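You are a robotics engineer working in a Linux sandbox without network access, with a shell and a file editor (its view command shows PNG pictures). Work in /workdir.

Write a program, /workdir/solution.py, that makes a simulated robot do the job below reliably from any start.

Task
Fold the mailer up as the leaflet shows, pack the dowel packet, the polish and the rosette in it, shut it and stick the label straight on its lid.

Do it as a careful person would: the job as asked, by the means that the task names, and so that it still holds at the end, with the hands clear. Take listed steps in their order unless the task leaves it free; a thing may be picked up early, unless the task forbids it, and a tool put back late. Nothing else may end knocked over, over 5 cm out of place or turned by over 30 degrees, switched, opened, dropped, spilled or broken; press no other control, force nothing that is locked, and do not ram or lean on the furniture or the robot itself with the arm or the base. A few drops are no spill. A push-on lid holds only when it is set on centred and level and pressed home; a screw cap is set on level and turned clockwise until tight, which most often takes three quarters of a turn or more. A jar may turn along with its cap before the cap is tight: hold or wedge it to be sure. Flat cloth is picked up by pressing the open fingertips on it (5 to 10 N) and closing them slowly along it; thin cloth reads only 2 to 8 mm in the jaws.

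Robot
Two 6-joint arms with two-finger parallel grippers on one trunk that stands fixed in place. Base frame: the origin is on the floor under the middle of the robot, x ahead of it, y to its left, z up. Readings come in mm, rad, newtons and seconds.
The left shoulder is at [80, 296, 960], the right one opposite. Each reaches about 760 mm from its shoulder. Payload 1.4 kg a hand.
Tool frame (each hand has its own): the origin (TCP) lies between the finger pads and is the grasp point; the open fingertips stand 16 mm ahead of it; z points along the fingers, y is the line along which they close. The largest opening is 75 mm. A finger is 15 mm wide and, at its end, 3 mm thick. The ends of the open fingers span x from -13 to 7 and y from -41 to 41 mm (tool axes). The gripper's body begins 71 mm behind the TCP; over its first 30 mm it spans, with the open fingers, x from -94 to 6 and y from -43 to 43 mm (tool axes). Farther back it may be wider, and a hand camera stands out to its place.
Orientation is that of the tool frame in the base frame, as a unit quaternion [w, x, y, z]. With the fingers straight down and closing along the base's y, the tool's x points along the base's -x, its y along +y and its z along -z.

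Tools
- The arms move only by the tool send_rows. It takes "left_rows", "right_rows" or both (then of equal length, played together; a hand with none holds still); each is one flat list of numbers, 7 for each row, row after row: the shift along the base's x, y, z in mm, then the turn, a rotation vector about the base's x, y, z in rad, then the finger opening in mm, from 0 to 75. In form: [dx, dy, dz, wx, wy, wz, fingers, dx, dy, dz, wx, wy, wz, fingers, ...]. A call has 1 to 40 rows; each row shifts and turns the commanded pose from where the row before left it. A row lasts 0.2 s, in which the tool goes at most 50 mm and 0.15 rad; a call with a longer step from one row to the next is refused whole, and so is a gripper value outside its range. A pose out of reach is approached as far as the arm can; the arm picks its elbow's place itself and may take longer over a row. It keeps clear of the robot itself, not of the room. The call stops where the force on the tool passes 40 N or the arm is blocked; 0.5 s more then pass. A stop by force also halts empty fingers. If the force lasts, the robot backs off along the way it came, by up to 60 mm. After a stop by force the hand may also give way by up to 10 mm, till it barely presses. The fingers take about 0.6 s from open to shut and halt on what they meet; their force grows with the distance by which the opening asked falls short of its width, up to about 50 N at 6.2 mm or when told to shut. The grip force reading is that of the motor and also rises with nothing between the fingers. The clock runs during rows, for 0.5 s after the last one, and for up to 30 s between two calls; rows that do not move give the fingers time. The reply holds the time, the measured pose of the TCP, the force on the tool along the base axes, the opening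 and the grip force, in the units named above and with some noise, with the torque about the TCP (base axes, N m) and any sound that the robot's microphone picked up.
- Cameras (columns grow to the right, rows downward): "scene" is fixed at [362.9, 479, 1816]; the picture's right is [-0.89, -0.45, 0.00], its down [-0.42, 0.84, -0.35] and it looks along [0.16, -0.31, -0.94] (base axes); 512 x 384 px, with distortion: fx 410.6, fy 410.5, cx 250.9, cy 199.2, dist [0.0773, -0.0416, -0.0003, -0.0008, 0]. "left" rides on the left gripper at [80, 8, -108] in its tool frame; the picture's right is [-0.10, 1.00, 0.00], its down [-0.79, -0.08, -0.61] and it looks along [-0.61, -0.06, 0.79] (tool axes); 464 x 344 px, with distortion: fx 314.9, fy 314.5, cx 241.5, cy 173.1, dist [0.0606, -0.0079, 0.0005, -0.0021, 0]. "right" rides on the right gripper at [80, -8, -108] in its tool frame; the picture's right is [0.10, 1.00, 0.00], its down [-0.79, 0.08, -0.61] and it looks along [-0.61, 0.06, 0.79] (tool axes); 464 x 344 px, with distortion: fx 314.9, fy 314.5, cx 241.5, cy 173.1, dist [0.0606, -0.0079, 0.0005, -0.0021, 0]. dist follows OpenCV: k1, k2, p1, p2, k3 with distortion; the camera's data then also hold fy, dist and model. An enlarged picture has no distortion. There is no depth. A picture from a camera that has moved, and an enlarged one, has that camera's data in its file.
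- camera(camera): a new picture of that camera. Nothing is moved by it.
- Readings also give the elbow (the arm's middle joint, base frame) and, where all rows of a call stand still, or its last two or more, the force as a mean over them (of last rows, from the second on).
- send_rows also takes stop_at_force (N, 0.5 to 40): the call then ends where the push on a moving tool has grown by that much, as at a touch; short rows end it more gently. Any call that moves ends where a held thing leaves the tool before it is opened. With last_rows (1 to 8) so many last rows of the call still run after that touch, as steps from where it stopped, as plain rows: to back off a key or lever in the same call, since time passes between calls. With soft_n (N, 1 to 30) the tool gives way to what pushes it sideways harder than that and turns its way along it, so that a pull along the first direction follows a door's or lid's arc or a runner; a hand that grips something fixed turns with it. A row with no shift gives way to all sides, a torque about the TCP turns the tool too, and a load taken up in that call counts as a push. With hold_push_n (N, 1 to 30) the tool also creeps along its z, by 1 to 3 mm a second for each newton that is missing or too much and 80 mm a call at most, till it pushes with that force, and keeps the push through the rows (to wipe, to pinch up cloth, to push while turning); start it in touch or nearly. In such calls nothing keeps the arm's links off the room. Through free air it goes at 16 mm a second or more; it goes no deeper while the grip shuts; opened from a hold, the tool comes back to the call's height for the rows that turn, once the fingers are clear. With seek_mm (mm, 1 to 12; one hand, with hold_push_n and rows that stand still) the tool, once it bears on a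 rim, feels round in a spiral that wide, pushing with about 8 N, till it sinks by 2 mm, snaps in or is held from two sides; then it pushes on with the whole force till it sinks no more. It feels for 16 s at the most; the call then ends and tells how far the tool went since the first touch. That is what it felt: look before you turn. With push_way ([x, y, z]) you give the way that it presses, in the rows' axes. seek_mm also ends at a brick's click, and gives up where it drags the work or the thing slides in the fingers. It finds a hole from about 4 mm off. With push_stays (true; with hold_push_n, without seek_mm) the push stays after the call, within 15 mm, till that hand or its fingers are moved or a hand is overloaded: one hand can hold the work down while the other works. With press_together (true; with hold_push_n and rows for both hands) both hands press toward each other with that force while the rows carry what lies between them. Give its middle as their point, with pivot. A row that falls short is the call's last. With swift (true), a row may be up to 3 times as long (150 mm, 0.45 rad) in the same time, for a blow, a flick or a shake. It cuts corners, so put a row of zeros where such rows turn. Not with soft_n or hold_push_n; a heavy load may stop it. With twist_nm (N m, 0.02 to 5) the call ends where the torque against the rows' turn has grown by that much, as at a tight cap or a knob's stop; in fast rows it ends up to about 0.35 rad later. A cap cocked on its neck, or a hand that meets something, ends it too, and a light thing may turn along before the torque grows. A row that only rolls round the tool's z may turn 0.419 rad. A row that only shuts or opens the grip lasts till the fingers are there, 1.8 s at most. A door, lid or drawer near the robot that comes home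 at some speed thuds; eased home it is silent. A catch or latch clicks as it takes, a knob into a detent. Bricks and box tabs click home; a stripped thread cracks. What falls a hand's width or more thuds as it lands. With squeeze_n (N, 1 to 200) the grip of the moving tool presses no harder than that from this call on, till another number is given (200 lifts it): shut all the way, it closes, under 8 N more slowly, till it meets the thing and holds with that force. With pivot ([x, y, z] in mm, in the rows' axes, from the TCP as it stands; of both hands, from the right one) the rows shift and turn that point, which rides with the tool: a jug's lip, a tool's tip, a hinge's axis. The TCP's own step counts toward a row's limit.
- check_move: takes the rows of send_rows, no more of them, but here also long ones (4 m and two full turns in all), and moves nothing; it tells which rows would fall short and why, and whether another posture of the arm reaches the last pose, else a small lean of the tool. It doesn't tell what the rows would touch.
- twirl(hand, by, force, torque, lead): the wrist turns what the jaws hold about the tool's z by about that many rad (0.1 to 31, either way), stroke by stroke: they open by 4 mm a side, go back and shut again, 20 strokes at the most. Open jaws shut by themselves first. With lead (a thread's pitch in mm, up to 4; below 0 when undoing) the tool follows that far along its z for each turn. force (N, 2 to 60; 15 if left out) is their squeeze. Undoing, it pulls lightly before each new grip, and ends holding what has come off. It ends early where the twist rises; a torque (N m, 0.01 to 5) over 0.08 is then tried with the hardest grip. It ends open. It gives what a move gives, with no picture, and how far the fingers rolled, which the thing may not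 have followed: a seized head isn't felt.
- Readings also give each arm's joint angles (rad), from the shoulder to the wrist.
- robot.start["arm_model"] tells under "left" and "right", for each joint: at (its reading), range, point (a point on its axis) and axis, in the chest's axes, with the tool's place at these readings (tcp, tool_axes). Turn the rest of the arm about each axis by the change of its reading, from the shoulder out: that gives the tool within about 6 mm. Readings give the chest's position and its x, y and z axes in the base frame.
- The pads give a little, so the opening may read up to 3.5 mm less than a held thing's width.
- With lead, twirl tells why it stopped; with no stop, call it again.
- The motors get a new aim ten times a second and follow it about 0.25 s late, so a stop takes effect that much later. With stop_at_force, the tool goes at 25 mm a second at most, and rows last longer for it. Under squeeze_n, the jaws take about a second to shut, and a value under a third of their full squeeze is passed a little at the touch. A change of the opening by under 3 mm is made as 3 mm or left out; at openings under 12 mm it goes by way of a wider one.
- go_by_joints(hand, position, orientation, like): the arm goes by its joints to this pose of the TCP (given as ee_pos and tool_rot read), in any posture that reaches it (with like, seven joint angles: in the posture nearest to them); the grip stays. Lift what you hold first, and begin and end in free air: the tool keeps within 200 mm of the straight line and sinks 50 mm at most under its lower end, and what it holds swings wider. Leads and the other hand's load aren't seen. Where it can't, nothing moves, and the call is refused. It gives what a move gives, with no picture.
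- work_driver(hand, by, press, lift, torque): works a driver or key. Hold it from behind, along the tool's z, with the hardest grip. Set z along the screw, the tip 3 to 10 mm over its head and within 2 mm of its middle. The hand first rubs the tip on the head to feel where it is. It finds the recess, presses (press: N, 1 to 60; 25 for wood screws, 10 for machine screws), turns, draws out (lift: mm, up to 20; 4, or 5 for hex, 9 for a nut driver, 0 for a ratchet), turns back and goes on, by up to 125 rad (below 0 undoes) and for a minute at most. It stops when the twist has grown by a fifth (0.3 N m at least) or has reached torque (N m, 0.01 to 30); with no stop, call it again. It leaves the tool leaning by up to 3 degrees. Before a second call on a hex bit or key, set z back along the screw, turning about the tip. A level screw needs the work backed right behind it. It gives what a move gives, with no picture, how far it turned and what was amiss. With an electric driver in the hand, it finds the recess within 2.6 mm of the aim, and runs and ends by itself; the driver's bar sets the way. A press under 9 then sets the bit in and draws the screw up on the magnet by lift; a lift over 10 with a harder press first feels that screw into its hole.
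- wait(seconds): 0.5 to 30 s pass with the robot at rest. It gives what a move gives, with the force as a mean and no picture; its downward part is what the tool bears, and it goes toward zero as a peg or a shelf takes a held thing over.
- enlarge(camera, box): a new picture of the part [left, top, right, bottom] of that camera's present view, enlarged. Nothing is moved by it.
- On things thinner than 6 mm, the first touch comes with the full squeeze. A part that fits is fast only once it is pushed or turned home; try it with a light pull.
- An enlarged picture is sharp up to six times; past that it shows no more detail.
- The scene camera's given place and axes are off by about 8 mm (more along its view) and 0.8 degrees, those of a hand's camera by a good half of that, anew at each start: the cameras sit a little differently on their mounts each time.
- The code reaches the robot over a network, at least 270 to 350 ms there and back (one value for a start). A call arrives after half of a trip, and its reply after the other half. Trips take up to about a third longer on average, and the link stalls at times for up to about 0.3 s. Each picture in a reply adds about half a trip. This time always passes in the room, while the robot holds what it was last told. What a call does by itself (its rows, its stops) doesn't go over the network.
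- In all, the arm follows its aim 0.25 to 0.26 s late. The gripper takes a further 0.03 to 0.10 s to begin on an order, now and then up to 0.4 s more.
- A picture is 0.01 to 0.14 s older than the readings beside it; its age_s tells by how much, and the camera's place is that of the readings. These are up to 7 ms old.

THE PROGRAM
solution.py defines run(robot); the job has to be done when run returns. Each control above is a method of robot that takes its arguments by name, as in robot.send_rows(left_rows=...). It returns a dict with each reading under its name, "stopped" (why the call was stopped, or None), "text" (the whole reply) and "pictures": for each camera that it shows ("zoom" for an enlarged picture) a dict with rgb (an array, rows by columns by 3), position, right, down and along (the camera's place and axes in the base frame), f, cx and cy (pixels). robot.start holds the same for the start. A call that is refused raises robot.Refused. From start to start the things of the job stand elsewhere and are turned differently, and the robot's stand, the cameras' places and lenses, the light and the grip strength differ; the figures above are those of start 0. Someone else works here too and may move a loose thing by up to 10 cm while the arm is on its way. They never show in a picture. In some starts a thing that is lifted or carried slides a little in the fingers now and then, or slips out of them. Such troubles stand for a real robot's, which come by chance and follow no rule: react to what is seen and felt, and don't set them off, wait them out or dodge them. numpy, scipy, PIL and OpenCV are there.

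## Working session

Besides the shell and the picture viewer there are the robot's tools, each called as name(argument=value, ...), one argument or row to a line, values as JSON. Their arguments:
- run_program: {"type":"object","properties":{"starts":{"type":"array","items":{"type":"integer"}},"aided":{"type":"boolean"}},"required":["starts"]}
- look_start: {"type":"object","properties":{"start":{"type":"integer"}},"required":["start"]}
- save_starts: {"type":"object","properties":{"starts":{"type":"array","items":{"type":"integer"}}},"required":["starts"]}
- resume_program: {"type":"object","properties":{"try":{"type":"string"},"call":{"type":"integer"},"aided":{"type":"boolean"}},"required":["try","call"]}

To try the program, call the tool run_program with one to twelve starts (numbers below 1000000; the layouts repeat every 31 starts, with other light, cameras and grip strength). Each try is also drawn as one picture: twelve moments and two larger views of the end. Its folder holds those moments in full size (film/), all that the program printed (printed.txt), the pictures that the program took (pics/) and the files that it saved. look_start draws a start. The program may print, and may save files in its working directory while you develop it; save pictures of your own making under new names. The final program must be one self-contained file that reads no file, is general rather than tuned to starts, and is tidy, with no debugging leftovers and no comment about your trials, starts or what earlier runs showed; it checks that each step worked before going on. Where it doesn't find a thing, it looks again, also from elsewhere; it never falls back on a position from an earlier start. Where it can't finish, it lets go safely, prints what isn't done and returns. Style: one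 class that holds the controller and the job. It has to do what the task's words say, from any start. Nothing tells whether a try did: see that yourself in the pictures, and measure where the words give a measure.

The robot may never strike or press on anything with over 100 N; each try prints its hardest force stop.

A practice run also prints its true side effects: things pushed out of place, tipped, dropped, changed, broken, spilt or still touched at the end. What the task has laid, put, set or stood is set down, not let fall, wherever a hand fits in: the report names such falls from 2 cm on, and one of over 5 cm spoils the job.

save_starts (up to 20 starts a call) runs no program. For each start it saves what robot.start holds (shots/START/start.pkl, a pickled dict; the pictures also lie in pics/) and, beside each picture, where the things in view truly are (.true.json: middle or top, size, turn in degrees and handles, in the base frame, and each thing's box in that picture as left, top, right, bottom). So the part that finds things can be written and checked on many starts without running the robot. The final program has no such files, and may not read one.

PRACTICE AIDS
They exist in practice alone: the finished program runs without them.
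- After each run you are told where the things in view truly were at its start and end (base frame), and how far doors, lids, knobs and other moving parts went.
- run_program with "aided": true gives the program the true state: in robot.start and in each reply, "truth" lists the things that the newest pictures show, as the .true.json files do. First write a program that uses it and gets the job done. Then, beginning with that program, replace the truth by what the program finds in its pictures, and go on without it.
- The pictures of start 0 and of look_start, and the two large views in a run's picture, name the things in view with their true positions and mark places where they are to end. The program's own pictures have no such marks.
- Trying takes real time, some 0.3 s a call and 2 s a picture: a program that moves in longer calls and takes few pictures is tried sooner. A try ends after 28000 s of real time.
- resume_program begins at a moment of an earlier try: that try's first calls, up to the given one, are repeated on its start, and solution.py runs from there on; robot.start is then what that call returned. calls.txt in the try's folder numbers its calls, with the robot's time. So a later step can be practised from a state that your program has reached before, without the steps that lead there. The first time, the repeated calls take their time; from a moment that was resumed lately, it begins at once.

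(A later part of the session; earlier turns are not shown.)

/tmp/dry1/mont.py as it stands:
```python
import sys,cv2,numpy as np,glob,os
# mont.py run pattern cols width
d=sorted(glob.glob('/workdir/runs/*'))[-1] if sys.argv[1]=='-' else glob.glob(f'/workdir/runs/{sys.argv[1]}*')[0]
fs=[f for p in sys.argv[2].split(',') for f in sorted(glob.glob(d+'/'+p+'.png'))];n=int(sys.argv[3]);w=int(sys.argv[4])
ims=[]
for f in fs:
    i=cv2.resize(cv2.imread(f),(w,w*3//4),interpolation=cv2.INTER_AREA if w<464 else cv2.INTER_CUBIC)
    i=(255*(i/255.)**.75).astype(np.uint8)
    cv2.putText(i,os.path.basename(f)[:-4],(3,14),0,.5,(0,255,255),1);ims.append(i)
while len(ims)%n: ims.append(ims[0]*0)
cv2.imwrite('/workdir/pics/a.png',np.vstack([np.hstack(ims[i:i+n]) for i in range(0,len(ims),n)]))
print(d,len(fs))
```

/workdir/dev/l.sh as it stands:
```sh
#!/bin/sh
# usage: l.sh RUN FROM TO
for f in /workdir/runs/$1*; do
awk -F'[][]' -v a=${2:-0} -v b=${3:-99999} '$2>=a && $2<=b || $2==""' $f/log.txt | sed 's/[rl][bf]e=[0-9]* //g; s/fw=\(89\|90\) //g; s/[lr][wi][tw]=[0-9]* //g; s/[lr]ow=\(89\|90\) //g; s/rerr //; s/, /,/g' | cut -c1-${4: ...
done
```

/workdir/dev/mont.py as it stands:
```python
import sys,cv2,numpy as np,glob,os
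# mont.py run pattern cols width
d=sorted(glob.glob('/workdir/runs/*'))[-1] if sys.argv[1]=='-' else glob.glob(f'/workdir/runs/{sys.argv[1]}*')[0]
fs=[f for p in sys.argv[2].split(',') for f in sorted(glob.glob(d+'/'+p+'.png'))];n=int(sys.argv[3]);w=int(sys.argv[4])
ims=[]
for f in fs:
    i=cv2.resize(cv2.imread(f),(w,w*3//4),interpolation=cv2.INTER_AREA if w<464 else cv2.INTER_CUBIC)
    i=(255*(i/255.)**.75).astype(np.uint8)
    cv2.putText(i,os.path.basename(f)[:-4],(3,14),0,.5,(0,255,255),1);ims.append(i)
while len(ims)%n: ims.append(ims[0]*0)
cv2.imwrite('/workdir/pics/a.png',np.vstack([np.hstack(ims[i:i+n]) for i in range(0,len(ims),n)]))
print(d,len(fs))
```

```bash
cd /workdir/dev; ./l.sh 083 0 2000 210; cat /tmp/dry1/out.txt
```

```text
[969] fold fold the left wing 9.9
[969] plan left (1.0,31,(42,42),90) 9.9 [89.7,-6.0,42.0] [0.0,0.4,-0.9] [1.0,0.0,0.0] 26.0 0.0
[973] refine right [0.3,0.3,0.1] 55.0 93
[977] hold r tipM [89.0,-6.7,42.5] err [-0.7,-0.7,0.5] 0.4 F [-0.7,-0.8,1.0] g 8.7
[979] refine left [-0.1,-0.9,-1.6] 37.8 61
[983] [18,26] plan [ 0.8 -2.2 -1.1] extra [0. 0. 0.] lag -3.4/6.3 held [-1.8 -4.3  0. ] l tipM [-112.4,30.1,89.4] err [2.3,-4.1,-5.8] 1.5 F [0.2,3.2,-0.2] g 0.0
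[984]  rw=1 lw=16 l=20 | in ([397.0,107.0,743.0],-100.0)
[985] [36,24] plan [ 1.5 -1.9 -0.8] extra [-0.7 -0.1  0.3] lag -0.4/1.9 held [-3.3 -9.   0. ] l tipM [-112.9,17.8,87.3] err [0.4,-2.1,-3.5] 0.9 F [-0.3,3.0,-0.8] g 0.0
[986]  rw=1 lw=24 l=21 | in ([392.0,110.0,743.0],-99.0)
[987] [54,21] plan [ 2.1 -1.4 -0.5] extra [-0.8 -0.4  0.1] lag 3.9/4.3 held [ -3.7 -10.8   0. ] l tipM [-112.0,11.1,87.7] err [-2.6,2.7,-1.1] 1.2 F [-1.6,4.5,-1.0] g 0.0
[988]  rw=1 lw=28 l=21 | in ([391.0,111.0,743.0],-99.0)
[989] [54,21] plan [ 2.1 -1.4 -0.5] extra [-0.5 -0.7 -0. ] lag 2.6/2.7 held [ -3.8 -11.2   0. ] l tipM [-111.6,9.1,87.1] err [-1.7,2.6,-1.7] 0.8 F [-1.5,5.0,-0.7] g 0.0
[990]  rw=1 lw=30 l=22 | in ([391.0,111.0,743.0],-99.0)
[991] [72,19] plan [ 2.5 -0.7 -0.2] extra [ 0.  -0.9 -0.1] lag 3.5/3.8 held [ -3.6 -11.    0. ] l tipM [-104.7,3.6,89.4] err [-2.8,2.1,1.2] 1.0 F [-4.1,3.5,-0.6] g 0.0
[992]  rw=1 lw=50 l=22 | in ([391.0,111.0,743.0],-99.0)
[993] [72,19] plan [ 2.5 -0.7 -0.2] extra [ 0.4 -1.  -0.1] lag 2.0/2.3 held [ -3.5 -10.9   0. ] l tipM [-103.3,2.6,89.6] err [-1.5,1.2,1.4] 0.5 F [-2.5,-0.3,1.9] g 0.0
[994]  rw=1 lw=55 l=22 | in ([391.0,111.0,743.0],-99.0)
[995] [91,16] plan [2.6 0.  0. ] extra [ 1.  -0.8 -0.1] lag 7.4/10.1 held [-2.9 -9.6  0. ] l tipM [-98.3,6.6,92.5] err [-7.0,6.9,3.5] 2.4 F [-4.9,3.2,1.1] g 0.0
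[996]  rw=1 lw=60 l=22 | in ([391.0,111.0,744.0],-99.0)
[997] [91,16] plan [2.6 0.  0. ] extra [ 1.9 -0.8 -0. ] lag 7.0/10.0 held [-1.8 -9.2  0. ] l tipM [-96.8,7.0,93.6] err [-6.0,6.4,4.6] 2.0 F [-6.3,2.2,1.3] g 0.0
[998]  rw=1 lw=60 l=22 | in ([391.0,110.0,744.0],-99.0)
[999] [91,16] plan [2.6 0.  0. ] extra [ 2.7 -0.8 -0. ] lag 6.8/9.2 held [-0.9 -8.5  0. ] l tipM [-95.7,6.9,92.8] err [-5.9,5.8,3.8] 2.0 F [-5.9,1.7,1.1] g 0.0
[1000]  rw=1 lw=62 l=22 | in ([391.0,109.0,744.0],-99.0)
[1001] [91,16] plan [2.6 0.  0. ] extra [ 3.5 -0.8 -0. ] lag -16.4/23.8 held [ 1.3 -5.6  0. ] l tipM [-70.0,-13.7,90.0] err [18.8,-15.4,1.1] 5.1 F [-0.9,-0.6,0.0] g 0.0
[1002]  rw=1 lw=106 l=9 | in ([393.0,106.0,744.0],-100.0)
[1006] MARK done t 2903.6
[1009] match 1 76.5 233.7 ['left wing']
[1012] match 2 76.9 429.1 []
[1012] seen [390.1,105.7,-101.2] bw=90 l=14 t=56 lw=57 | true bw=90 rw=1 lw=55 l=10 t=58 (([394.0,107.0,743.0],-100.0),([390.0,108.0,741.0],-100.0)) 1.8
[1012] MARK fold the left wing t 2928.8
[1012] fold fold the left wing 10.6
[1012] plan left (1.0666666666666667,15,(42,42),180) 10.6 [89.7,-6.0,42.0] [0.0,0.3,-0.9] [1.0,0.0,0.0] 26.0 0.0
[1017] refine right [0.6,-1.1,-0.6] 50.3 71
[1022] hold r tipM [90.7,-6.2,41.3] err [1.0,-0.2,-0.7] 0.4 F [2.4,-0.6,-0.2] g 8.7
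[1024] refine left [-1.5,-0.5,-2.0] 93.5 159
[1027] [69,16] plan [ 0.6 -0.2 -0.1] extra [0. 0. 0.] lag -0.2/0.3 held [-0.3  0.2  0. ] l tipM [-95.8,13.4,89.4] err [0.1,-0.4,-0.4] 0.3 F [-0.5,0.7,-1.1] g 0.0
[1028]  bw=90 rw=1 lw=70 | in ([394.0,108.0,743.0],-100.0)
[1029] [81,15] plan [ 1.3 -0.2 -0.1] extra [-0.  0.  0.] lag -0.6/0.7 held [-0.1  0.1  0. ] l tipM [-89.5,11.3,90.5] err [0.8,-0.7,0.6] 0.3 F [-1.7,1.5,-1.3] g 0.0
[1030]  rw=1 lw=81 l=11 | in ([394.0,108.0,744.0],-100.0)
[1031] [93,13] plan [2.  0.1 0. ] extra [-0.1  0.   0. ] lag -0.9/1.7 held [-0.1  0.2  0. ] l tipM [-83.1,10.9,90.8] err [1.0,-1.3,-0.3] 0.5 F [-2.1,1.4,-1.6] g 0.0
[1032]  rw=1 lw=92 l=11 | in ([394.0,107.0,744.0],-100.0)
[1033] [104,10] plan [2.5 0.6 0.1] extra [-0.3  0.2  0. ] lag -0.0/1.4 held [0.1 0.3 0. ] l tipM [-77.3,13.3,93.2] err [0.6,-1.3,-0.1] 0.4 F [-2.2,0.4,-1.8] g 0.0
[1034]  rw=1 lw=103 l=9 | in ([394.0,107.0,744.0],-100.0)
[1035] [116,6] plan [2.3 1.1 0.1] extra [-0.4  0.2  0.1] lag 2.8/2.9 held [1.1 2.4 0. ] l tipM [-72.9,19.4,95.1] err [-1.6,1.0,-0.5] 0.5 F [-1.3,-1.0,-2.0] g 0.0
[1036]  rw=1 lw=107 l=7 | in ([397.0,105.0,745.0],-101.0)
[1037] [128,3] plan [2.1 1.6 0.1] extra [-0.1  0.4  0.1] lag 3.6/3.7 held [2.2 4.8 0. ] l tipM [-66.5,26.6,98.0] err [-2.3,0.8,0.3] 0.7 F [-1.7,-1.3,-0.1] g 0.0
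[1038]  rw=1 lw=116 l=5 | in ([400.0,103.0,745.0],-101.0)
[1039] [128,3] plan [2.1 1.6 0.1] extra [0.3 0.6 0.1] lag -0.5/1.1 held [2.3 5.1 0. ] l tipM [-63.4,29.6,98.4] err [-0.3,1.4,0.7] 0.6 F [-1.5,-1.5,-0.3] g 0.0
[1040]  rw=1 lw=123 l=5 | in ([400.0,103.0,745.0],-101.0)
[1041] [140,0] plan [ 1.7  2.  -0. ] extra [0.2 0.5 0.1] lag 1.1/1.2 held [3.1 6.3 0. ] l tipM [-58.1,35.6,99.6] err [-0.3,0.7,0.5] 0.5 F [-1.9,-2.2,-0.2] g 0.0
[1042]  rw=1 lw=133 l=4 t=58 | in ([401.0,102.0,745.0],-102.0)
[1043] [151,-3] plan [ 1.3  2.3 -0.1] extra [0.2 0.6 0.1] lag 1.5/1.7 held [3.5 7.8 0. ] l tipM [-53.9,44.0,100.6] err [-1.2,0.7,0.7] 0.6 F [-1.7,-2.7,0.9] g 0.0
[1044]  rw=1 lw=144 l=2 t=58 | in ([402.0,101.0,745.0],-102.0)
[1045] [163,-3] plan [ 0.8  2.5 -0.2] extra [0.2 0.8 0.1] lag -0.4/2.7 held [3.8 8.  0. ] l tipM [-51.5,51.8,100.5] err [-2.2,1.5,0.9] 0.9 F [-0.7,-3.0,0.4] g 0.0
[1046]  rw=1 lw=156 l=1 t=58 | in ([403.0,101.0,744.0],-102.0)
[1047] peek rw=1 lw=156 l=1 t=58 | in ([403.0,101.0,744.0],-102.0)
[1051] MARK done t 3016.9
[1054] match 1 78.1 252.4 ['left wing']
[1056] match 2 75.1 406.1 []
[1056] seen [398.0,100.3,-102.2] bw=90 l=11 t=56 lw=88 | true bw=89 rw=1 lw=89 l=9 t=58 (([402.0,102.0,743.0],-101.0),([398.0,103.0,741.0],-101.0)) 3.9
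[1056] MARK fold the left wing t 3035.8
[1056] fold fold the right wing 11.2
[1056] plan right (1.0,31,(42,42),90) 11.2 [-89.7,-12.0,42.0] [0.0,0.8,-0.6] [-1.0,0.0,0.0] 26.0 0.0
[1059] refine left [-0.4,-2.3,-3.0] 98.8 175
[1061] hold l tipM [-90.0,-12.2,42.0] err [-0.3,-0.2,0.0] 0.1 F [-0.5,-0.1,0.7] g 8.7
[1063] refine right [-0.6,1.9,0.0] 33.7 63
[1066] [18,21] plan [-0.8 -2.3 -0.9] extra [0. 0. 0.] lag -3.6/7.0 held [ 3.2 -5.   0. ] r tipM [114.9,34.2,88.2] err [-0.2,-4.6,-8.7] 1.7 F [-1.1,2.4,-1.2] g 0.0
[1067] [36,19] plan [-1.5 -2.  -0.7] extra [ 0.8 -0.1  0.3] lag -1.7/1.8 held [ 3.7 -6.4  0. ] r tipM [114.5,21.7,87.1] err [-0.2,-1.0,-6.1] 1.0 F [-0.9,4.1,-1.8] g 0.0
[1068] [54,16] plan [-2.1 -1.5 -0.4] extra [ 0.8 -0.2  0.3] lag 3.6/3.6 held [ 3.5 -6.3  0. ] r tipM [112.3,18.5,86.5] err [2.5,4.2,-5.3] 1.5 F [1.0,3.9,-1.2] g 0.0
[1069] [54,16] plan [-2.1 -1.5 -0.4] extra [ 0.5 -0.4  0.2] lag 2.5/2.6 held [ 3.4 -6.3  0. ] r tipM [111.8,17.4,85.9] err [2.0,3.2,-6.0] 1.5 F [1.4,1.8,-0.4] g 0.0
[1070] [72,13] plan [-2.5 -0.8 -0.2] extra [ 0.  -0.5  0.2] lag 2.5/5.3 held [ 1.3 -4.4  0. ] r tipM [100.7,15.3,95.8] err [-0.9,5.8,4.1] 1.4 F [2.3,2.4,-1.3] g 0.0
[1071] [91,11] plan [-2.6  0.   0. ] extra [-0.4 -0.9  0.1] lag 3.7/3.8 held [-3.  -0.8  0. ] r tipM [88.6,12.7,95.3] err [-0.6,3.4,2.7] 1.1 F [3.9,-0.1,0.4] g 0.0
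[1072] [91,11] plan [-2.6  0.   0. ] extra [-0.8 -0.8  0.1] lag -8.7/13.0 held [-3.7  0.4  0. ] r tipM [75.4,3.0,97.9] err [-9.5,-9.7,5.3] 2.6 F [3.6,-0.9,0.9] g 0.0
[1073] [109,6] plan [-2.5  0.8  0.1] extra [0.3 0.2 0.4] lag 0.1/1.6 held [-6.  3.  0.] r tipM [70.9,21.3,100.5] err [-1.8,3.7,4.5] 1.1 F [2.6,-1.0,0.1] g 0.0
[1074] [127,1] plan [-2.1  1.6  0. ] extra [ 0.2 -0.   0.4] lag -1.7/1.7 held [-7.   4.1  0. ] r tipM [57.2,30.8,103.8] err [-2.0,2.6,4.9] 0.9 F [3.3,-2.5,1.1] g 0.0
[1075] [145,-5] plan [-1.5  2.1 -0.2] extra [ 0.3 -0.2  0.4] lag 5.2/7.1 held [-11.   7.   0.] r tipM [54.0,40.4,99.1] err [2.9,1.3,-1.5] 1.0 F [2.3,-3.2,0.1] g 0.0
[1076] [145,-5] plan [-1.5  2.1 -0.2] extra [-0.5 -0.   0.5] lag -2.6/5.8 held [-11.2   7.4   0. ] r tipM [42.3,43.2,108.7] err [-4.9,1.0,8.1] 1.7 F [2.6,-1.7,1.3] g 0.0
[1077] [163,-6] plan [-0.8  2.5 -0.3] extra [ 0.1 -0.   0.4] lag -2.4/2.4 held [-11.4   7.6   0. ] r tipM [41.5,53.1,103.1] err [-0.5,3.1,2.9] 0.9 F [1.9,-2.7,1.6] g 0.0
[1078] peek rw=170 lw=89 l=0 t=49 | in ([410.0,112.0,745.0],-99.0)
[1082] MARK done t 3112.7
[1085] match 1 78.1 254.6 ['right wing']
[1087] match 2 78.7 473.5 []
[1087] seen [403.4,104.2,-101.2] bw=90 l=9 t=48 lw=89 rw=93 | true bw=89 rw=93 lw=88 l=7 t=49 (([407.0,106.0,743.0],-101.0),([403.0,106.0,741.0],-101.0)) 3.1
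[1087] MARK fold the right wing t 3132.9
[1087] fold put the tuck in 7.8
[1087] plan left (3.0,(-3,30),0,-1) 7.8
[1090] refine left [0.8,-1.8,0.2] 107.1 140
[1092] [9,48] plan [0. 0. 0.] extra [0. 0. 0.] l tipM [-0.5,25.6,172.3] err [-0.5,0.1,0.2] 0.3 F [-0.9,-2.7,-1.5] g 34.7
[1093]  bw=89 rw=93 lw=88 l=7 t=49 | in ([407.0,106.0,743.0],-101.0)
[1094] [16,60] plan [-0.  -0.  -1.4] extra [ 0.1 -0.  -0.1] l tipM [-1.9,8.3,155.2] err [-1.9,-1.2,-5.1] 1.2 F [-0.5,2.4,2.0] g 40.6
[1095]  bw=90 rw=93 lw=88 l=16 t=63 | in ([407.0,106.0,743.0],-101.0)
[1096] [38,43] plan [-0.  -0.  -1.8] extra [ 0.1 -0.   1.1] l tipM [-0.9,-22.0,140.1] err [-0.9,5.1,-0.2] 0.8 F [-0.2,2.6,1.6] g 34.7
[1097]  bw=91 rw=93 lw=88 l=26 t=66 | in ([402.0,106.0,744.0],-101.0)
[1098] [36,86] plan [-0. -0. -2.] extra [ 0.3 -0.5  1.3] l tipM [0.5,-21.3,118.4] err [0.5,-7.0,2.6] 1.7 F [-0.7,-2.6,2.3] g 46.8
[1099]  bw=91 rw=93 lw=88 l=33 t=85 | in ([402.0,105.0,743.0],-101.0)
[1100] [44,104] plan [-0.  -0.  -2.1] extra [0.3 0.2 0.3] l tipM [0.6,-17.5,98.3] err [0.6,-8.0,2.8] 1.8 F [1.5,-0.9,2.8] g 55.2
[1101]  bw=91 rw=93 lw=88 l=37 t=103 | in ([403.0,105.0,743.0],-101.0)
[1102] [50,123] plan [-0.  -0.  -2.3] extra [ 0.4  1.1 -0.8] l tipM [1.3,-11.2,87.0] err [1.3,-2.8,1.5] 0.8 F [0.2,0.1,4.7] g 43.7
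[1103]  bw=91 rw=93 lw=88 l=43 t=126 | in ([404.0,104.0,743.0],-101.0)
[1104] [68,116] plan [-0.  -0.  -2.2] extra [ 0.3  1.5 -1.4] l tipM [1.3,-16.3,69.8] err [1.3,4.2,2.6] 0.9 F [-1.6,0.5,3.3] g 41.2
[1105]  bw=91 rw=93 lw=88 l=60 t=129 | in ([404.0,104.0,743.0],-100.0)
[1106] [70,105] plan [-0.  -0.  -1.9] extra [ 0.2  1.2 -1.5] l tipM [0.6,-20.2,65.6] err [0.6,8.0,3.5] 1.6 F [0.1,1.7,1.4] g 39.7
[1107]  bw=91 rw=93 lw=88 l=64 t=131 | in ([402.0,106.0,743.0],-100.0)
[1108] [74,100] plan [-0.  -0.  -2.5] extra [-0.1 -0.1 -0.6] l tipM [0.3,-23.5,70.2] err [0.3,8.8,3.3] 1.8 F [0.0,-0.7,2.9] g 45.0
[1109]  bw=91 rw=93 lw=88 l=62 t=120 | in ([402.0,106.0,743.0],-100.0)
[1110] [78,97] plan [-0.  -0.  -2.8] extra [-0.1 -1.  -0.3] l tipM [-0.5,-35.1,68.0] err [-0.5,5.1,1.8] 0.9 F [-0.4,-0.6,4.1] g 55.2
[1111]  bw=91 rw=93 lw=88 l=66 t=103 | in ([400.0,107.0,743.0],-101.0)
[1112] [78,97] plan [-0.  -0.  -2.8] extra [ 0.1 -1.4 -0.5] l tipM [-3.7,-44.2,62.2] err [-3.7,-4.0,-4.1] 1.0 F [-0.4,1.0,3.7] g 55.2
[1113]  bw=91 rw=93 lw=88 l=73 t=101 | in ([393.0,110.0,743.0],-100.0)
[1114] peek bw=91 rw=93 lw=88 l=74 t=101 | in ([393.0,110.0,743.0],-100.0)
[1117] MARK done t 3199.7
[1120] match 1 71.2 204.5 ['tuck']
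[1123] match 2 68.3 396.2 []
[1123] seen [393.0,105.3,-100.9] fw=88 bw=95 l=38 t=77 lw=89 rw=95 | true bw=91 rw=93 lw=88 l=42 t=76 (([396.0,108.0,743.0],-100.0),([392.0,108.0,741.0],-100.0)) 6.6
[1123] MARK put the tuck in t 3213.9
[1123] fold put the tuck in 15.3
[1123] plan left (1.6666666666666667,(-7,30),0,1) 15.3
[1127] refine left [-0.2,-1.1,1.8] 98.4 140
[1129] [38,77] plan [0. 0. 0.] extra [0. 0. 0.] l tipM [-0.2,-21.4,107.5] err [-0.2,-0.6,1.0] 0.4 F [-0.6,-2.5,0.2] g 63.5
[1130]  bw=91 rw=93 lw=88 l=43 t=76 | in ([396.0,108.0,743.0],-100.0)
[1131] [36,89] plan [-0.  -0.  -1.4] extra [-0.   0.1 -0.3] l tipM [-0.4,-17.8,99.3] err [-0.3,-1.2,-2.5] 0.5 F [-0.9,-2.2,0.5] g 63.5
[1132]  bw=91 rw=93 lw=88 l=48 t=76 | in ([403.0,107.0,743.0],-100.0)
[1133] [49,72] plan [-0.  -0.  -1.8] extra [0.1 0.1 0.4] l tipM [-0.5,-24.8,87.2] err [-0.5,3.1,-1.0] 0.7 F [-0.3,2.4,2.9] g 72.5
[1134]  bw=91 rw=93 lw=88 l=57 t=75 | in ([403.0,107.0,743.0],-100.0)
[1135] [44,86] plan [-0. -0. -2.] extra [ 0.2 -0.2  0.8] l tipM [0.4,-25.0,87.7] err [0.4,-1.6,-4.2] 0.5 F [1.4,2.1,0.6] g 62.6
[1136]  bw=91 rw=93 lw=88 l=56 t=76 | in ([398.0,107.0,743.0],-101.0)
[1137] [51,104] plan [-0.  -0.  -2.1] extra [ 0.2 -0.1  1.9] l tipM [-0.3,-18.2,79.4] err [-0.3,-5.2,6.2] 1.3 F [0.9,-1.1,4.7] g 72.5
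[1138]  bw=91 rw=93 lw=88 l=59 t=78 | in ([402.0,107.0,743.0],-100.0)
[1139] [52,123] plan [-0.  -0.  -2.3] extra [ 0.   0.6 -0. ] l tipM [-0.3,-18.0,71.8] err [-0.3,-4.8,-4.2] 1.3 F [0.5,1.3,1.4] g 49.0
[1140]  bw=91 rw=93 lw=88 l=70 t=89 | in ([408.0,106.0,743.0],-100.0)
[1141] [62,116] plan [-0.  -0.  -2.2] extra [-0.   0.8  0.9] l tipM [-0.4,-25.5,65.4] err [-0.4,0.0,-1.7] 0.3 F [1.1,0.8,2.3] g 40.9
[1142]  bw=91 rw=93 lw=88 l=75 t=84 | in ([409.0,105.0,743.0],-101.0)
[1143] [65,105] plan [-0.  -0.  -1.9] extra [0.1 0.4 1.6] l tipM [1.1,-29.5,63.7] err [1.1,3.8,1.8] 0.7 F [0.5,1.1,0.4] g 40.9
[1144]  bw=91 rw=93 lw=88 l=75 t=83 | in ([407.0,105.0,743.0],-101.0)
[1145] [69,100] plan [-0.  -0.  -2.5] extra [ 0.1 -0.2  1.8] l tipM [3.0,-31.7,70.0] err [3.0,5.6,3.3] 1.4 F [-0.7,-0.6,1.7] g 47.1
[1146]  bw=91 rw=93 lw=88 l=71 t=75 | in ([406.0,104.0,743.0],-101.0)
[1147] [73,97] plan [-0.  -0.  -2.8] extra [-0.1 -0.5  1.4] l tipM [1.3,-41.7,67.7] err [1.3,3.6,1.7] 1.1 F [-1.0,-0.8,1.6] g 54.2
[1148]  bw=91 rw=93 lw=88 l=75 t=75 | in ([402.0,106.0,743.0],-100.0)
[1149] [73,97] plan [-0.  -0.  -2.8] extra [-0.2 -0.7  1.1] l tipM [-1.2,-45.9,65.6] err [-1.2,-0.6,-0.4] 0.2 F [0.0,0.9,2.1] g 54.2
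[1150]  bw=91 rw=93 lw=88 l=77 t=75 | in ([399.0,108.0,743.0],-100.0)
[1151] peek bw=91 rw=93 lw=88 l=77 t=75 | in ([399.0,108.0,743.0],-100.0)
[1154] MARK done t 3280.1
[1155] match 1 74.9 225.6 ['tuck']
[1157] match 2 76.7 420.4 []
[1157] seen [384.7,109.0,-101.5] fw=94 bw=95 l=43 t=78 lw=90 rw=94 | true bw=91 rw=93 lw=88 l=46 t=75 (([387.0,110.0,743.0],-101.0),([383.0,111.0,741.0],-101.0)) 5.9
[1157] MARK put the tuck in t 3290.3
[1157] fold put the tuck in 14.9
[1157] Traceback (most recent call last):
  File "/workdir/dev/wrap.py",line 82,in go_on
    s.persist(step);s.mark('STEP '+name)
    ~~~~~~~~~^^^^^^
  File "/workdir/dev/job.py",line 2522,in persist
    if not step():
           ~~~~^^
  File "/workdir/dev/job.py",line 2396,in shut_once
    return self.fold_once(self.next_flaps)
           ~~~~~~~~~~~~~~^^^^^^^^^^^^^^^^^
  File "/workdir/dev/job.py",line 2378,in fold_once
    self.begin(name)
    ~~~~~~~~~~^^^^^^
  File "/workdir/dev/wrap.py",line 88,in begin
                                          ^^^^^^^^^^^^^^^^^^^^^^^^^^^^^^^^^
TimeoutError: tries put the tuck in

4  @2[433, 194, -111]  ltfw:l -10  rtfw:l 9 FAIL there is no place at which the hands reach the mailer ['fold_once', 'relocate']  | 194s cpu 59
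7   ltfw:l -8 FAIL there is no place at which the hands reach the mailer ['fold_once', 'relocate']  | 76s cpu 24
10  @1[417, 265, 30]  ltfw:l 5 @1[417, 220, -15]  rtfw:r 10  ltl:l 12 @1[417, 265, 8]  rtbw:l -2 @1[477, 235, -30]  rtfw:r 3 @1[312, 295, 83]  titlfe:r -0  titrbe:l -6  titrfe:l 7 @1[327, 220, 248]  titlbe:l 12  stbwu:r 12  stfwu:l -1  ltlow:l 10  ctlow:l 10  ltrow:r -1 @1[267, 160, 90]  ctrow:l 5 @1[402, 250, 263]  rtlow:l 8 @1[342, 265, 270] @1[267, 145, 90] @1[267, 130, 90]  rtrow:l -33 <futt> @2[342, 205, 0] <ptdp> <ptp> <ptr>  ftt:l 12  ftlw:l 10  ftrw:r 10  ptti:l 13  ptlh:l 15 <stm> @1[477, 280, -112] <ttl> <liotl>  :l 15 <pio>  | 2330s cpu 384
12   ltfw:l -8 FAIL there is no place at which the hands reach the mailer ['fold_once', 'relocate']  | 77s cpu 25
14  @2[509, 238, 18]  ltfw:l -5  rtfw:r 13  ltl:l 7  rtbw:l 7  rtfw:r -10 @1[419, 313, 86]  titlbe:r 4  titlfe:r 2  titrbe:l -9 @1[404, 253, 243]  titrfe:r 10  stbwu:r 12  stfwu:l 7  ltlow:l 5  ctlow:l -3  ltrow:r 12 @1[389, 268, 303]  ctrow:r 4  rtrow:r -1 @1[389, 253, 273]  rtlow:l 10 <futt> @1[419, 193, 326] <ptdp> <ptp> <ptr>  ftt:l 11  ftlw:l 12  ftrw:r 12  ptti:l 9  ptlh:l 15 <stm> @1[419, 178, 273] <ttl> <liotl>  :l 15 <pio>  | 2061s cpu 278
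15  @1[449, 165, -4]  ltfw:l -3  rtfw:r 12  ltl:l 12  rtbw:l -5  rtfw:r 1 @2[374, 255, -94]  titlbe:l -7  titlfe:l 10  titrbe:r 10  titrfe:r 14  stbwu:r 12  stfwu:l 5  ltlow:l 5  ctlow:l 9  ltrow:r 7  ctrow:r 9  rtlow:l 8 @1[419, 240, -71]  rtrow:r 9 <futt> @1[389, 210, -56] <ptdp> <ptp> <ptr>  ftt:l 12  ftlw:l 12  ftrw:r 12  ptti:l 11  ptlh:l 15 <stm> <ttl> <liotl>  :l 15 <pio>  | 1963s cpu 204
16  @1[415, 254, -166]  ltfw:l 8  rtfw:l 11  ltl:r 11 @1[490, 59, -368]  rtbw:l -7 @0[490, 59, -368]  rtfw:r -20 @2[325, 239, -271]  titlbe:r -3  titlfe:r 8  titrbe:l 11  titrfe:l 11  stbwu:r 8  stfwu:l -2  ltlow:r 11  ltrow:l 10 @2[580, -61, -443]  ctlow:l 6  ctrow:r 7  rtlow:l 3  rtrow:r 6 <futt> <ptdp> <ptp> FAIL the rosette is out of reach ['pack', 'pack_work']  | 1550s cpu 231
17  @1[461, 136, -11]  ltfw:l 0  rtfw:r 13  ltl:l 13 @1[551, 196, 34]  rtbw:l 9  rtfw:r -5  titlfe:r -2 @2[461, 211, -93]  titlbe:l -1  titrbe:r 10  titrfe:r 13  stbwu:r 11  stfwu:l 11  ltlow:l 8  ctlow:l 9  ltrow:r 10  ctrow:r 7  rtlow:l 8  rtrow:r 8 <futt> @1[461, 121, -93] <ptdp> <ptp> <ptr>  ftt:l 12  ftlw:l 12  ftrw:r 12  ptti:l 4  ptlh:l 15 <stm> FAIL the label is out of reach ['take_label', 'label_grips']  | 1847s cpu 271
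18  @1[450, 153, -13]  ltfw:l 0  rtfw:r 14  ltl:l 12  rtbw:l 0  rtfw:r 0
```

```bash
cd /workdir/dev; ./l.sh 080 1056 1120 170; python3 mont.py 083 'p1105s,p1109s,p1113s,p1120s,p1123l,p1123r,p1150s,p1157l,p1157r' 3 512
```

```text
[1057] refine left [-1.7,-0.9,-1.4] 66.1 105
[1060] [8,86] plan [ 0.  -0.1 -0.1] extra [0. 0. 0.] l tipM [0.1,32.6,155.0] err [1.0,-1.0,-0.8] 0.5 F [0.6,-0.2,1.2] g 31.6
[1061]  bw=89 rw=95 lw=90 l=5 t=90 | in ([414.0,97.0,743.0],-101.0)
[1062] [14,92] plan [ 0.  -0.5 -0.6] extra [-0.2  0.1  0.2] l tipM [-2.2,19.2,147.6] err [-1.4,-2.9,-1.9] 1.0 F [-0.1,2.2,0.9] g 28.8
[1063]  bw=89 rw=95 lw=90 l=10 t=92 | in ([415.0,97.0,743.0],-101.0)
[1064] [26,106] plan [ 0.  -0.9 -2.1] extra [-0.   0.3  0.4] l tipM [-2.3,2.5,132.7] err [-1.5,-1.7,-0.4] 0.7 F [-1.9,2.2,2.9] g 25.7
[1065]  bw=91 rw=95 lw=90 l=20 t=108 | in ([414.0,98.0,743.0],-101.0)
[1066] [32,110] plan [ 0.  -0.4 -2.2] extra [0.3 0.6 0.2] l tipM [-2.1,-2.5,125.1] err [-1.3,0.5,0.8] 0.3 F [0.6,1.7,3.3] g 28.2
[1067]  bw=91 rw=95 lw=90 l=23 t=116 | in ([412.0,98.0,743.0],-101.0)
[1068] [38,115] plan [ 0.  -0.  -2.3] extra [ 0.6  0.6 -0.1] l tipM [-1.6,-4.1,119.3] err [-0.8,4.7,4.5] 1.0 F [-0.3,0.5,3.0] g 28.2
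[1069]  bw=91 rw=95 lw=90 l=26 t=122 | in ([413.0,98.0,743.0],-101.0)
[1070] [45,118] plan [ 0.   0.4 -2.2] extra [ 1.   0.5 -0.9] l tipM [-0.8,-6.0,110.4] err [0.0,7.2,5.2] 1.6 F [-1.2,1.5,3.5] g 31.3
[1071]  bw=91 rw=95 lw=90 l=30 t=128 | in ([412.0,98.0,743.0],-101.0)
[1072] [51,121] plan [ 0.   0.7 -2.1] extra [ 1.1  0.  -1.5] l tipM [-0.9,-11.5,101.4] err [-0.1,5.4,4.9] 1.2 F [-1.5,1.3,4.3] g 31.3
[1073]  bw=91 rw=95 lw=90 l=37 t=129 | in ([412.0,98.0,743.0],-101.0)
[1074] [58,122] plan [ 0.   1.1 -2. ] extra [ 1.4 -0.1 -2.2] l tipM [-0.5,-15.3,93.2] err [0.3,5.0,4.1] 1.1 F [-0.9,-0.7,4.0] g 30.7
[1075]  bw=91 rw=95 lw=90 l=44 t=131 | in ([412.0,98.0,743.0],-101.0)
[1076] [64,121] plan [ 0.   1.4 -1.9] extra [ 1.4 -0.4 -2.6] l tipM [0.0,-20.1,82.7] err [0.8,2.7,1.6] 0.9 F [-1.5,-1.1,5.9] g 30.7
[1077]  bw=91 rw=95 lw=90 l=55 t=131 | in ([412.0,98.0,743.0],-101.0)
[1078] [70,116] plan [ 0.   1.4 -1.9] extra [ 1.1 -0.8 -2.5] l tipM [-0.6,-26.7,69.9] err [0.3,-1.3,-3.0] 0.5 F [1.0,-1.2,4.7] g 35.0
[1079]  bw=91 rw=95 lw=90 l=67 t=122 | in ([412.0,98.0,743.0],-101.0)
[1080] [72,100] plan [ 0.  -0.5 -1.5] extra [ 0.6 -1.2 -1.5] l tipM [1.1,-44.5,65.2] err [1.9,-7.0,-2.9] 1.5 F [-0.6,1.4,1.2] g 56.4
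[1081]  bw=91 rw=95 lw=90 l=66 t=103 | in ([400.0,99.0,743.0],-99.0)
[1082] [80,96] plan [ 0.  -0.3 -1.6] extra [ 0.5 -0.5 -1.5] l tipM [1.9,-47.1,58.4] err [2.7,-0.8,-0.5] 0.5 F [-0.4,0.6,3.1] g 56.4
[1083]  bw=91 rw=95 lw=90 l=72 t=102 | in ([400.0,99.0,743.0],-99.0)
[1084] [90,90] plan [ 0.  -0.  -1.6] extra [-0.3 -0.9 -0.9] l tipM [0.1,-51.5,47.7] err [1.0,0.1,0.1] 0.3 F [1.9,0.4,5.4] g 56.4
[1085]  bw=91 rw=95 lw=90 l=83 t=95 | in ([400.0,99.0,743.0],-99.0)
[1086] pressed l tipM [-0.1,-52.6,45.4] err [0.7,-1.0,-2.2] 0.4 F [1.5,1.5,4.6] g 56.7
[1087] peek bw=91 rw=95 lw=90 l=86 t=95 | in ([396.0,102.0,743.0],-99.0)
[1088] pressed l tipM [-4.3,-57.6,37.5] err [-3.5,-5.9,-10.1] 2.0 F [1.2,1.2,7.0] g 56.7
[1089] peek bw=91 rw=95 lw=90 l=91 t=94 | in ([394.0,105.0,743.0],-99.0)
[1090] pressed l tipM [-5.7,-60.9,34.5] err [-4.9,-9.3,-13.0] 2.7 F [-0.8,-1.5,16.3] g 57.0
[1091] peek bw=91 rw=95 lw=90 l=91 t=94 | in ([394.0,105.0,743.0],-99.0)
[1094] MARK done t 3075.3
[1097] match 1 63.5 181.1 ['tuck']
[1099] match 2 59.4 370.1 ['lid','back wall']
[1101] match 3 56.7 582.6 ['lid','tuck','back wall']
[1101] seen [390.5,104.0,-99.4] bw=90 l=75 t=93 lw=91 rw=95 | true bw=91 rw=95 lw=90 l=71 t=102 (([395.0,105.0,743.0],-99.0),([391.0,106.0,741.0],-99.0)) 16.9
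[1101] MARK shut the lid t 3097.2
[1101] fold shut the lid -11.2
[1101] plan right (2.0,(-10,25),10,-1) -11.2
[1105] refine right [4.9,-1.2,2.3] 94.0 138
[1107] [75,93] plan [ 0.   0.1 -0.1] extra [0. 0. 0.] r tipM [0.9,-28.4,69.6] err [0.7,1.9,-0.1] 0.5 F [-0.5,-0.1,0.6] g 44.3
[1108]  bw=91 rw=95 lw=90 l=70 t=102 | in ([395.0,105.0,743.0],-99.0)
[1109] [81,99] plan [ 0.   0.4 -0.3] extra [-0.  -0.3  0.1] r tipM [-0.4,-25.9,65.0] err [-0.6,1.4,5.9] 0.6 F [0.1,-0.6,1.9] g 44.6
[1110]  bw=91 rw=95 lw=90 l=74 t=100 | in ([398.0,106.0,743.0],-99.0)
[1111] [62,122] plan [ 0.   1.6 -0.4] extra [-0.3 -0.1 -1. ] r tipM [-0.1,-15.4,83.3] err [-0.3,6.3,1.3] 1.0 F [0.6,-0.1,-1.1] g 29.4
[1112]  bw=91 rw=95 lw=90 l=63 t=117 | in ([405.0,104.0,743.0],-100.0)
[1113] [64,121] plan [ 0.   1.6 -0.4] extra [-0.2 -0.9 -0.8] r tipM [1.1,-18.7,80.7] err [0.9,3.5,0.1] 0.9 F [-3.0,1.6,0.6] g 31.9
[1114]  bw=91 rw=95 lw=90 l=64 t=119 | in ([402.0,103.0,743.0],-100.0)
[1115] [65,120] plan [ 0.   1.5 -0.4] extra [-0.2 -1.4 -0.7] r tipM [0.8,-20.1,78.5] err [0.6,2.6,-0.7] 0.7 F [-2.7,0.4,0.8] g 31.9
[1116]  bw=91 rw=95 lw=90 l=67 t=118 | in ([402.0,103.0,743.0],-100.0)
[1117] [66,119] plan [ 0.   1.5 -0.4] extra [-0.2 -1.8 -0.4] r tipM [0.1,-22.3,77.1] err [-0.1,1.0,-0.7] 0.5 F [-2.1,0.2,1.0] g 31.9
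[1118]  bw=91 rw=95 lw=90 l=68 t=116 | in ([401.0,104.0,743.0],-99.0)
[1119] [67,119] plan [ 0.   1.5 -0.3] extra [-0.1 -2.  -0.2] r tipM [0.1,-23.5,74.9] err [-0.2,0.2,-1.4] 0.3 F [-2.1,1.2,0.2] g 31.9
[1120]  bw=91 rw=95 lw=90 l=70 t=114 | in ([401.0,104.0,743.0],-99.0)
  File "/workdir/dev/wrap.py",line 82,in go_on
    s.persist(step);s.mark('STEP '+name)
    ~~~~~~~~~^^^^^^
  File "/workdir/dev/job.py",line 2486,in persist
    if not step():
           ~~~~^^
  File "/workdir/dev/job.py",line 2351,in fold_once
    self.begin(name)
    ~~~~~~~~~~^^^^^^
  File "/workdir/dev/wrap.py",line 87,in begin
                                          ^^^^^^^^^^^^^^^^^^^^^^^^^^^^^^^^^
TimeoutError: tries shut the lid

/workdir/runs/083_start20 7
```

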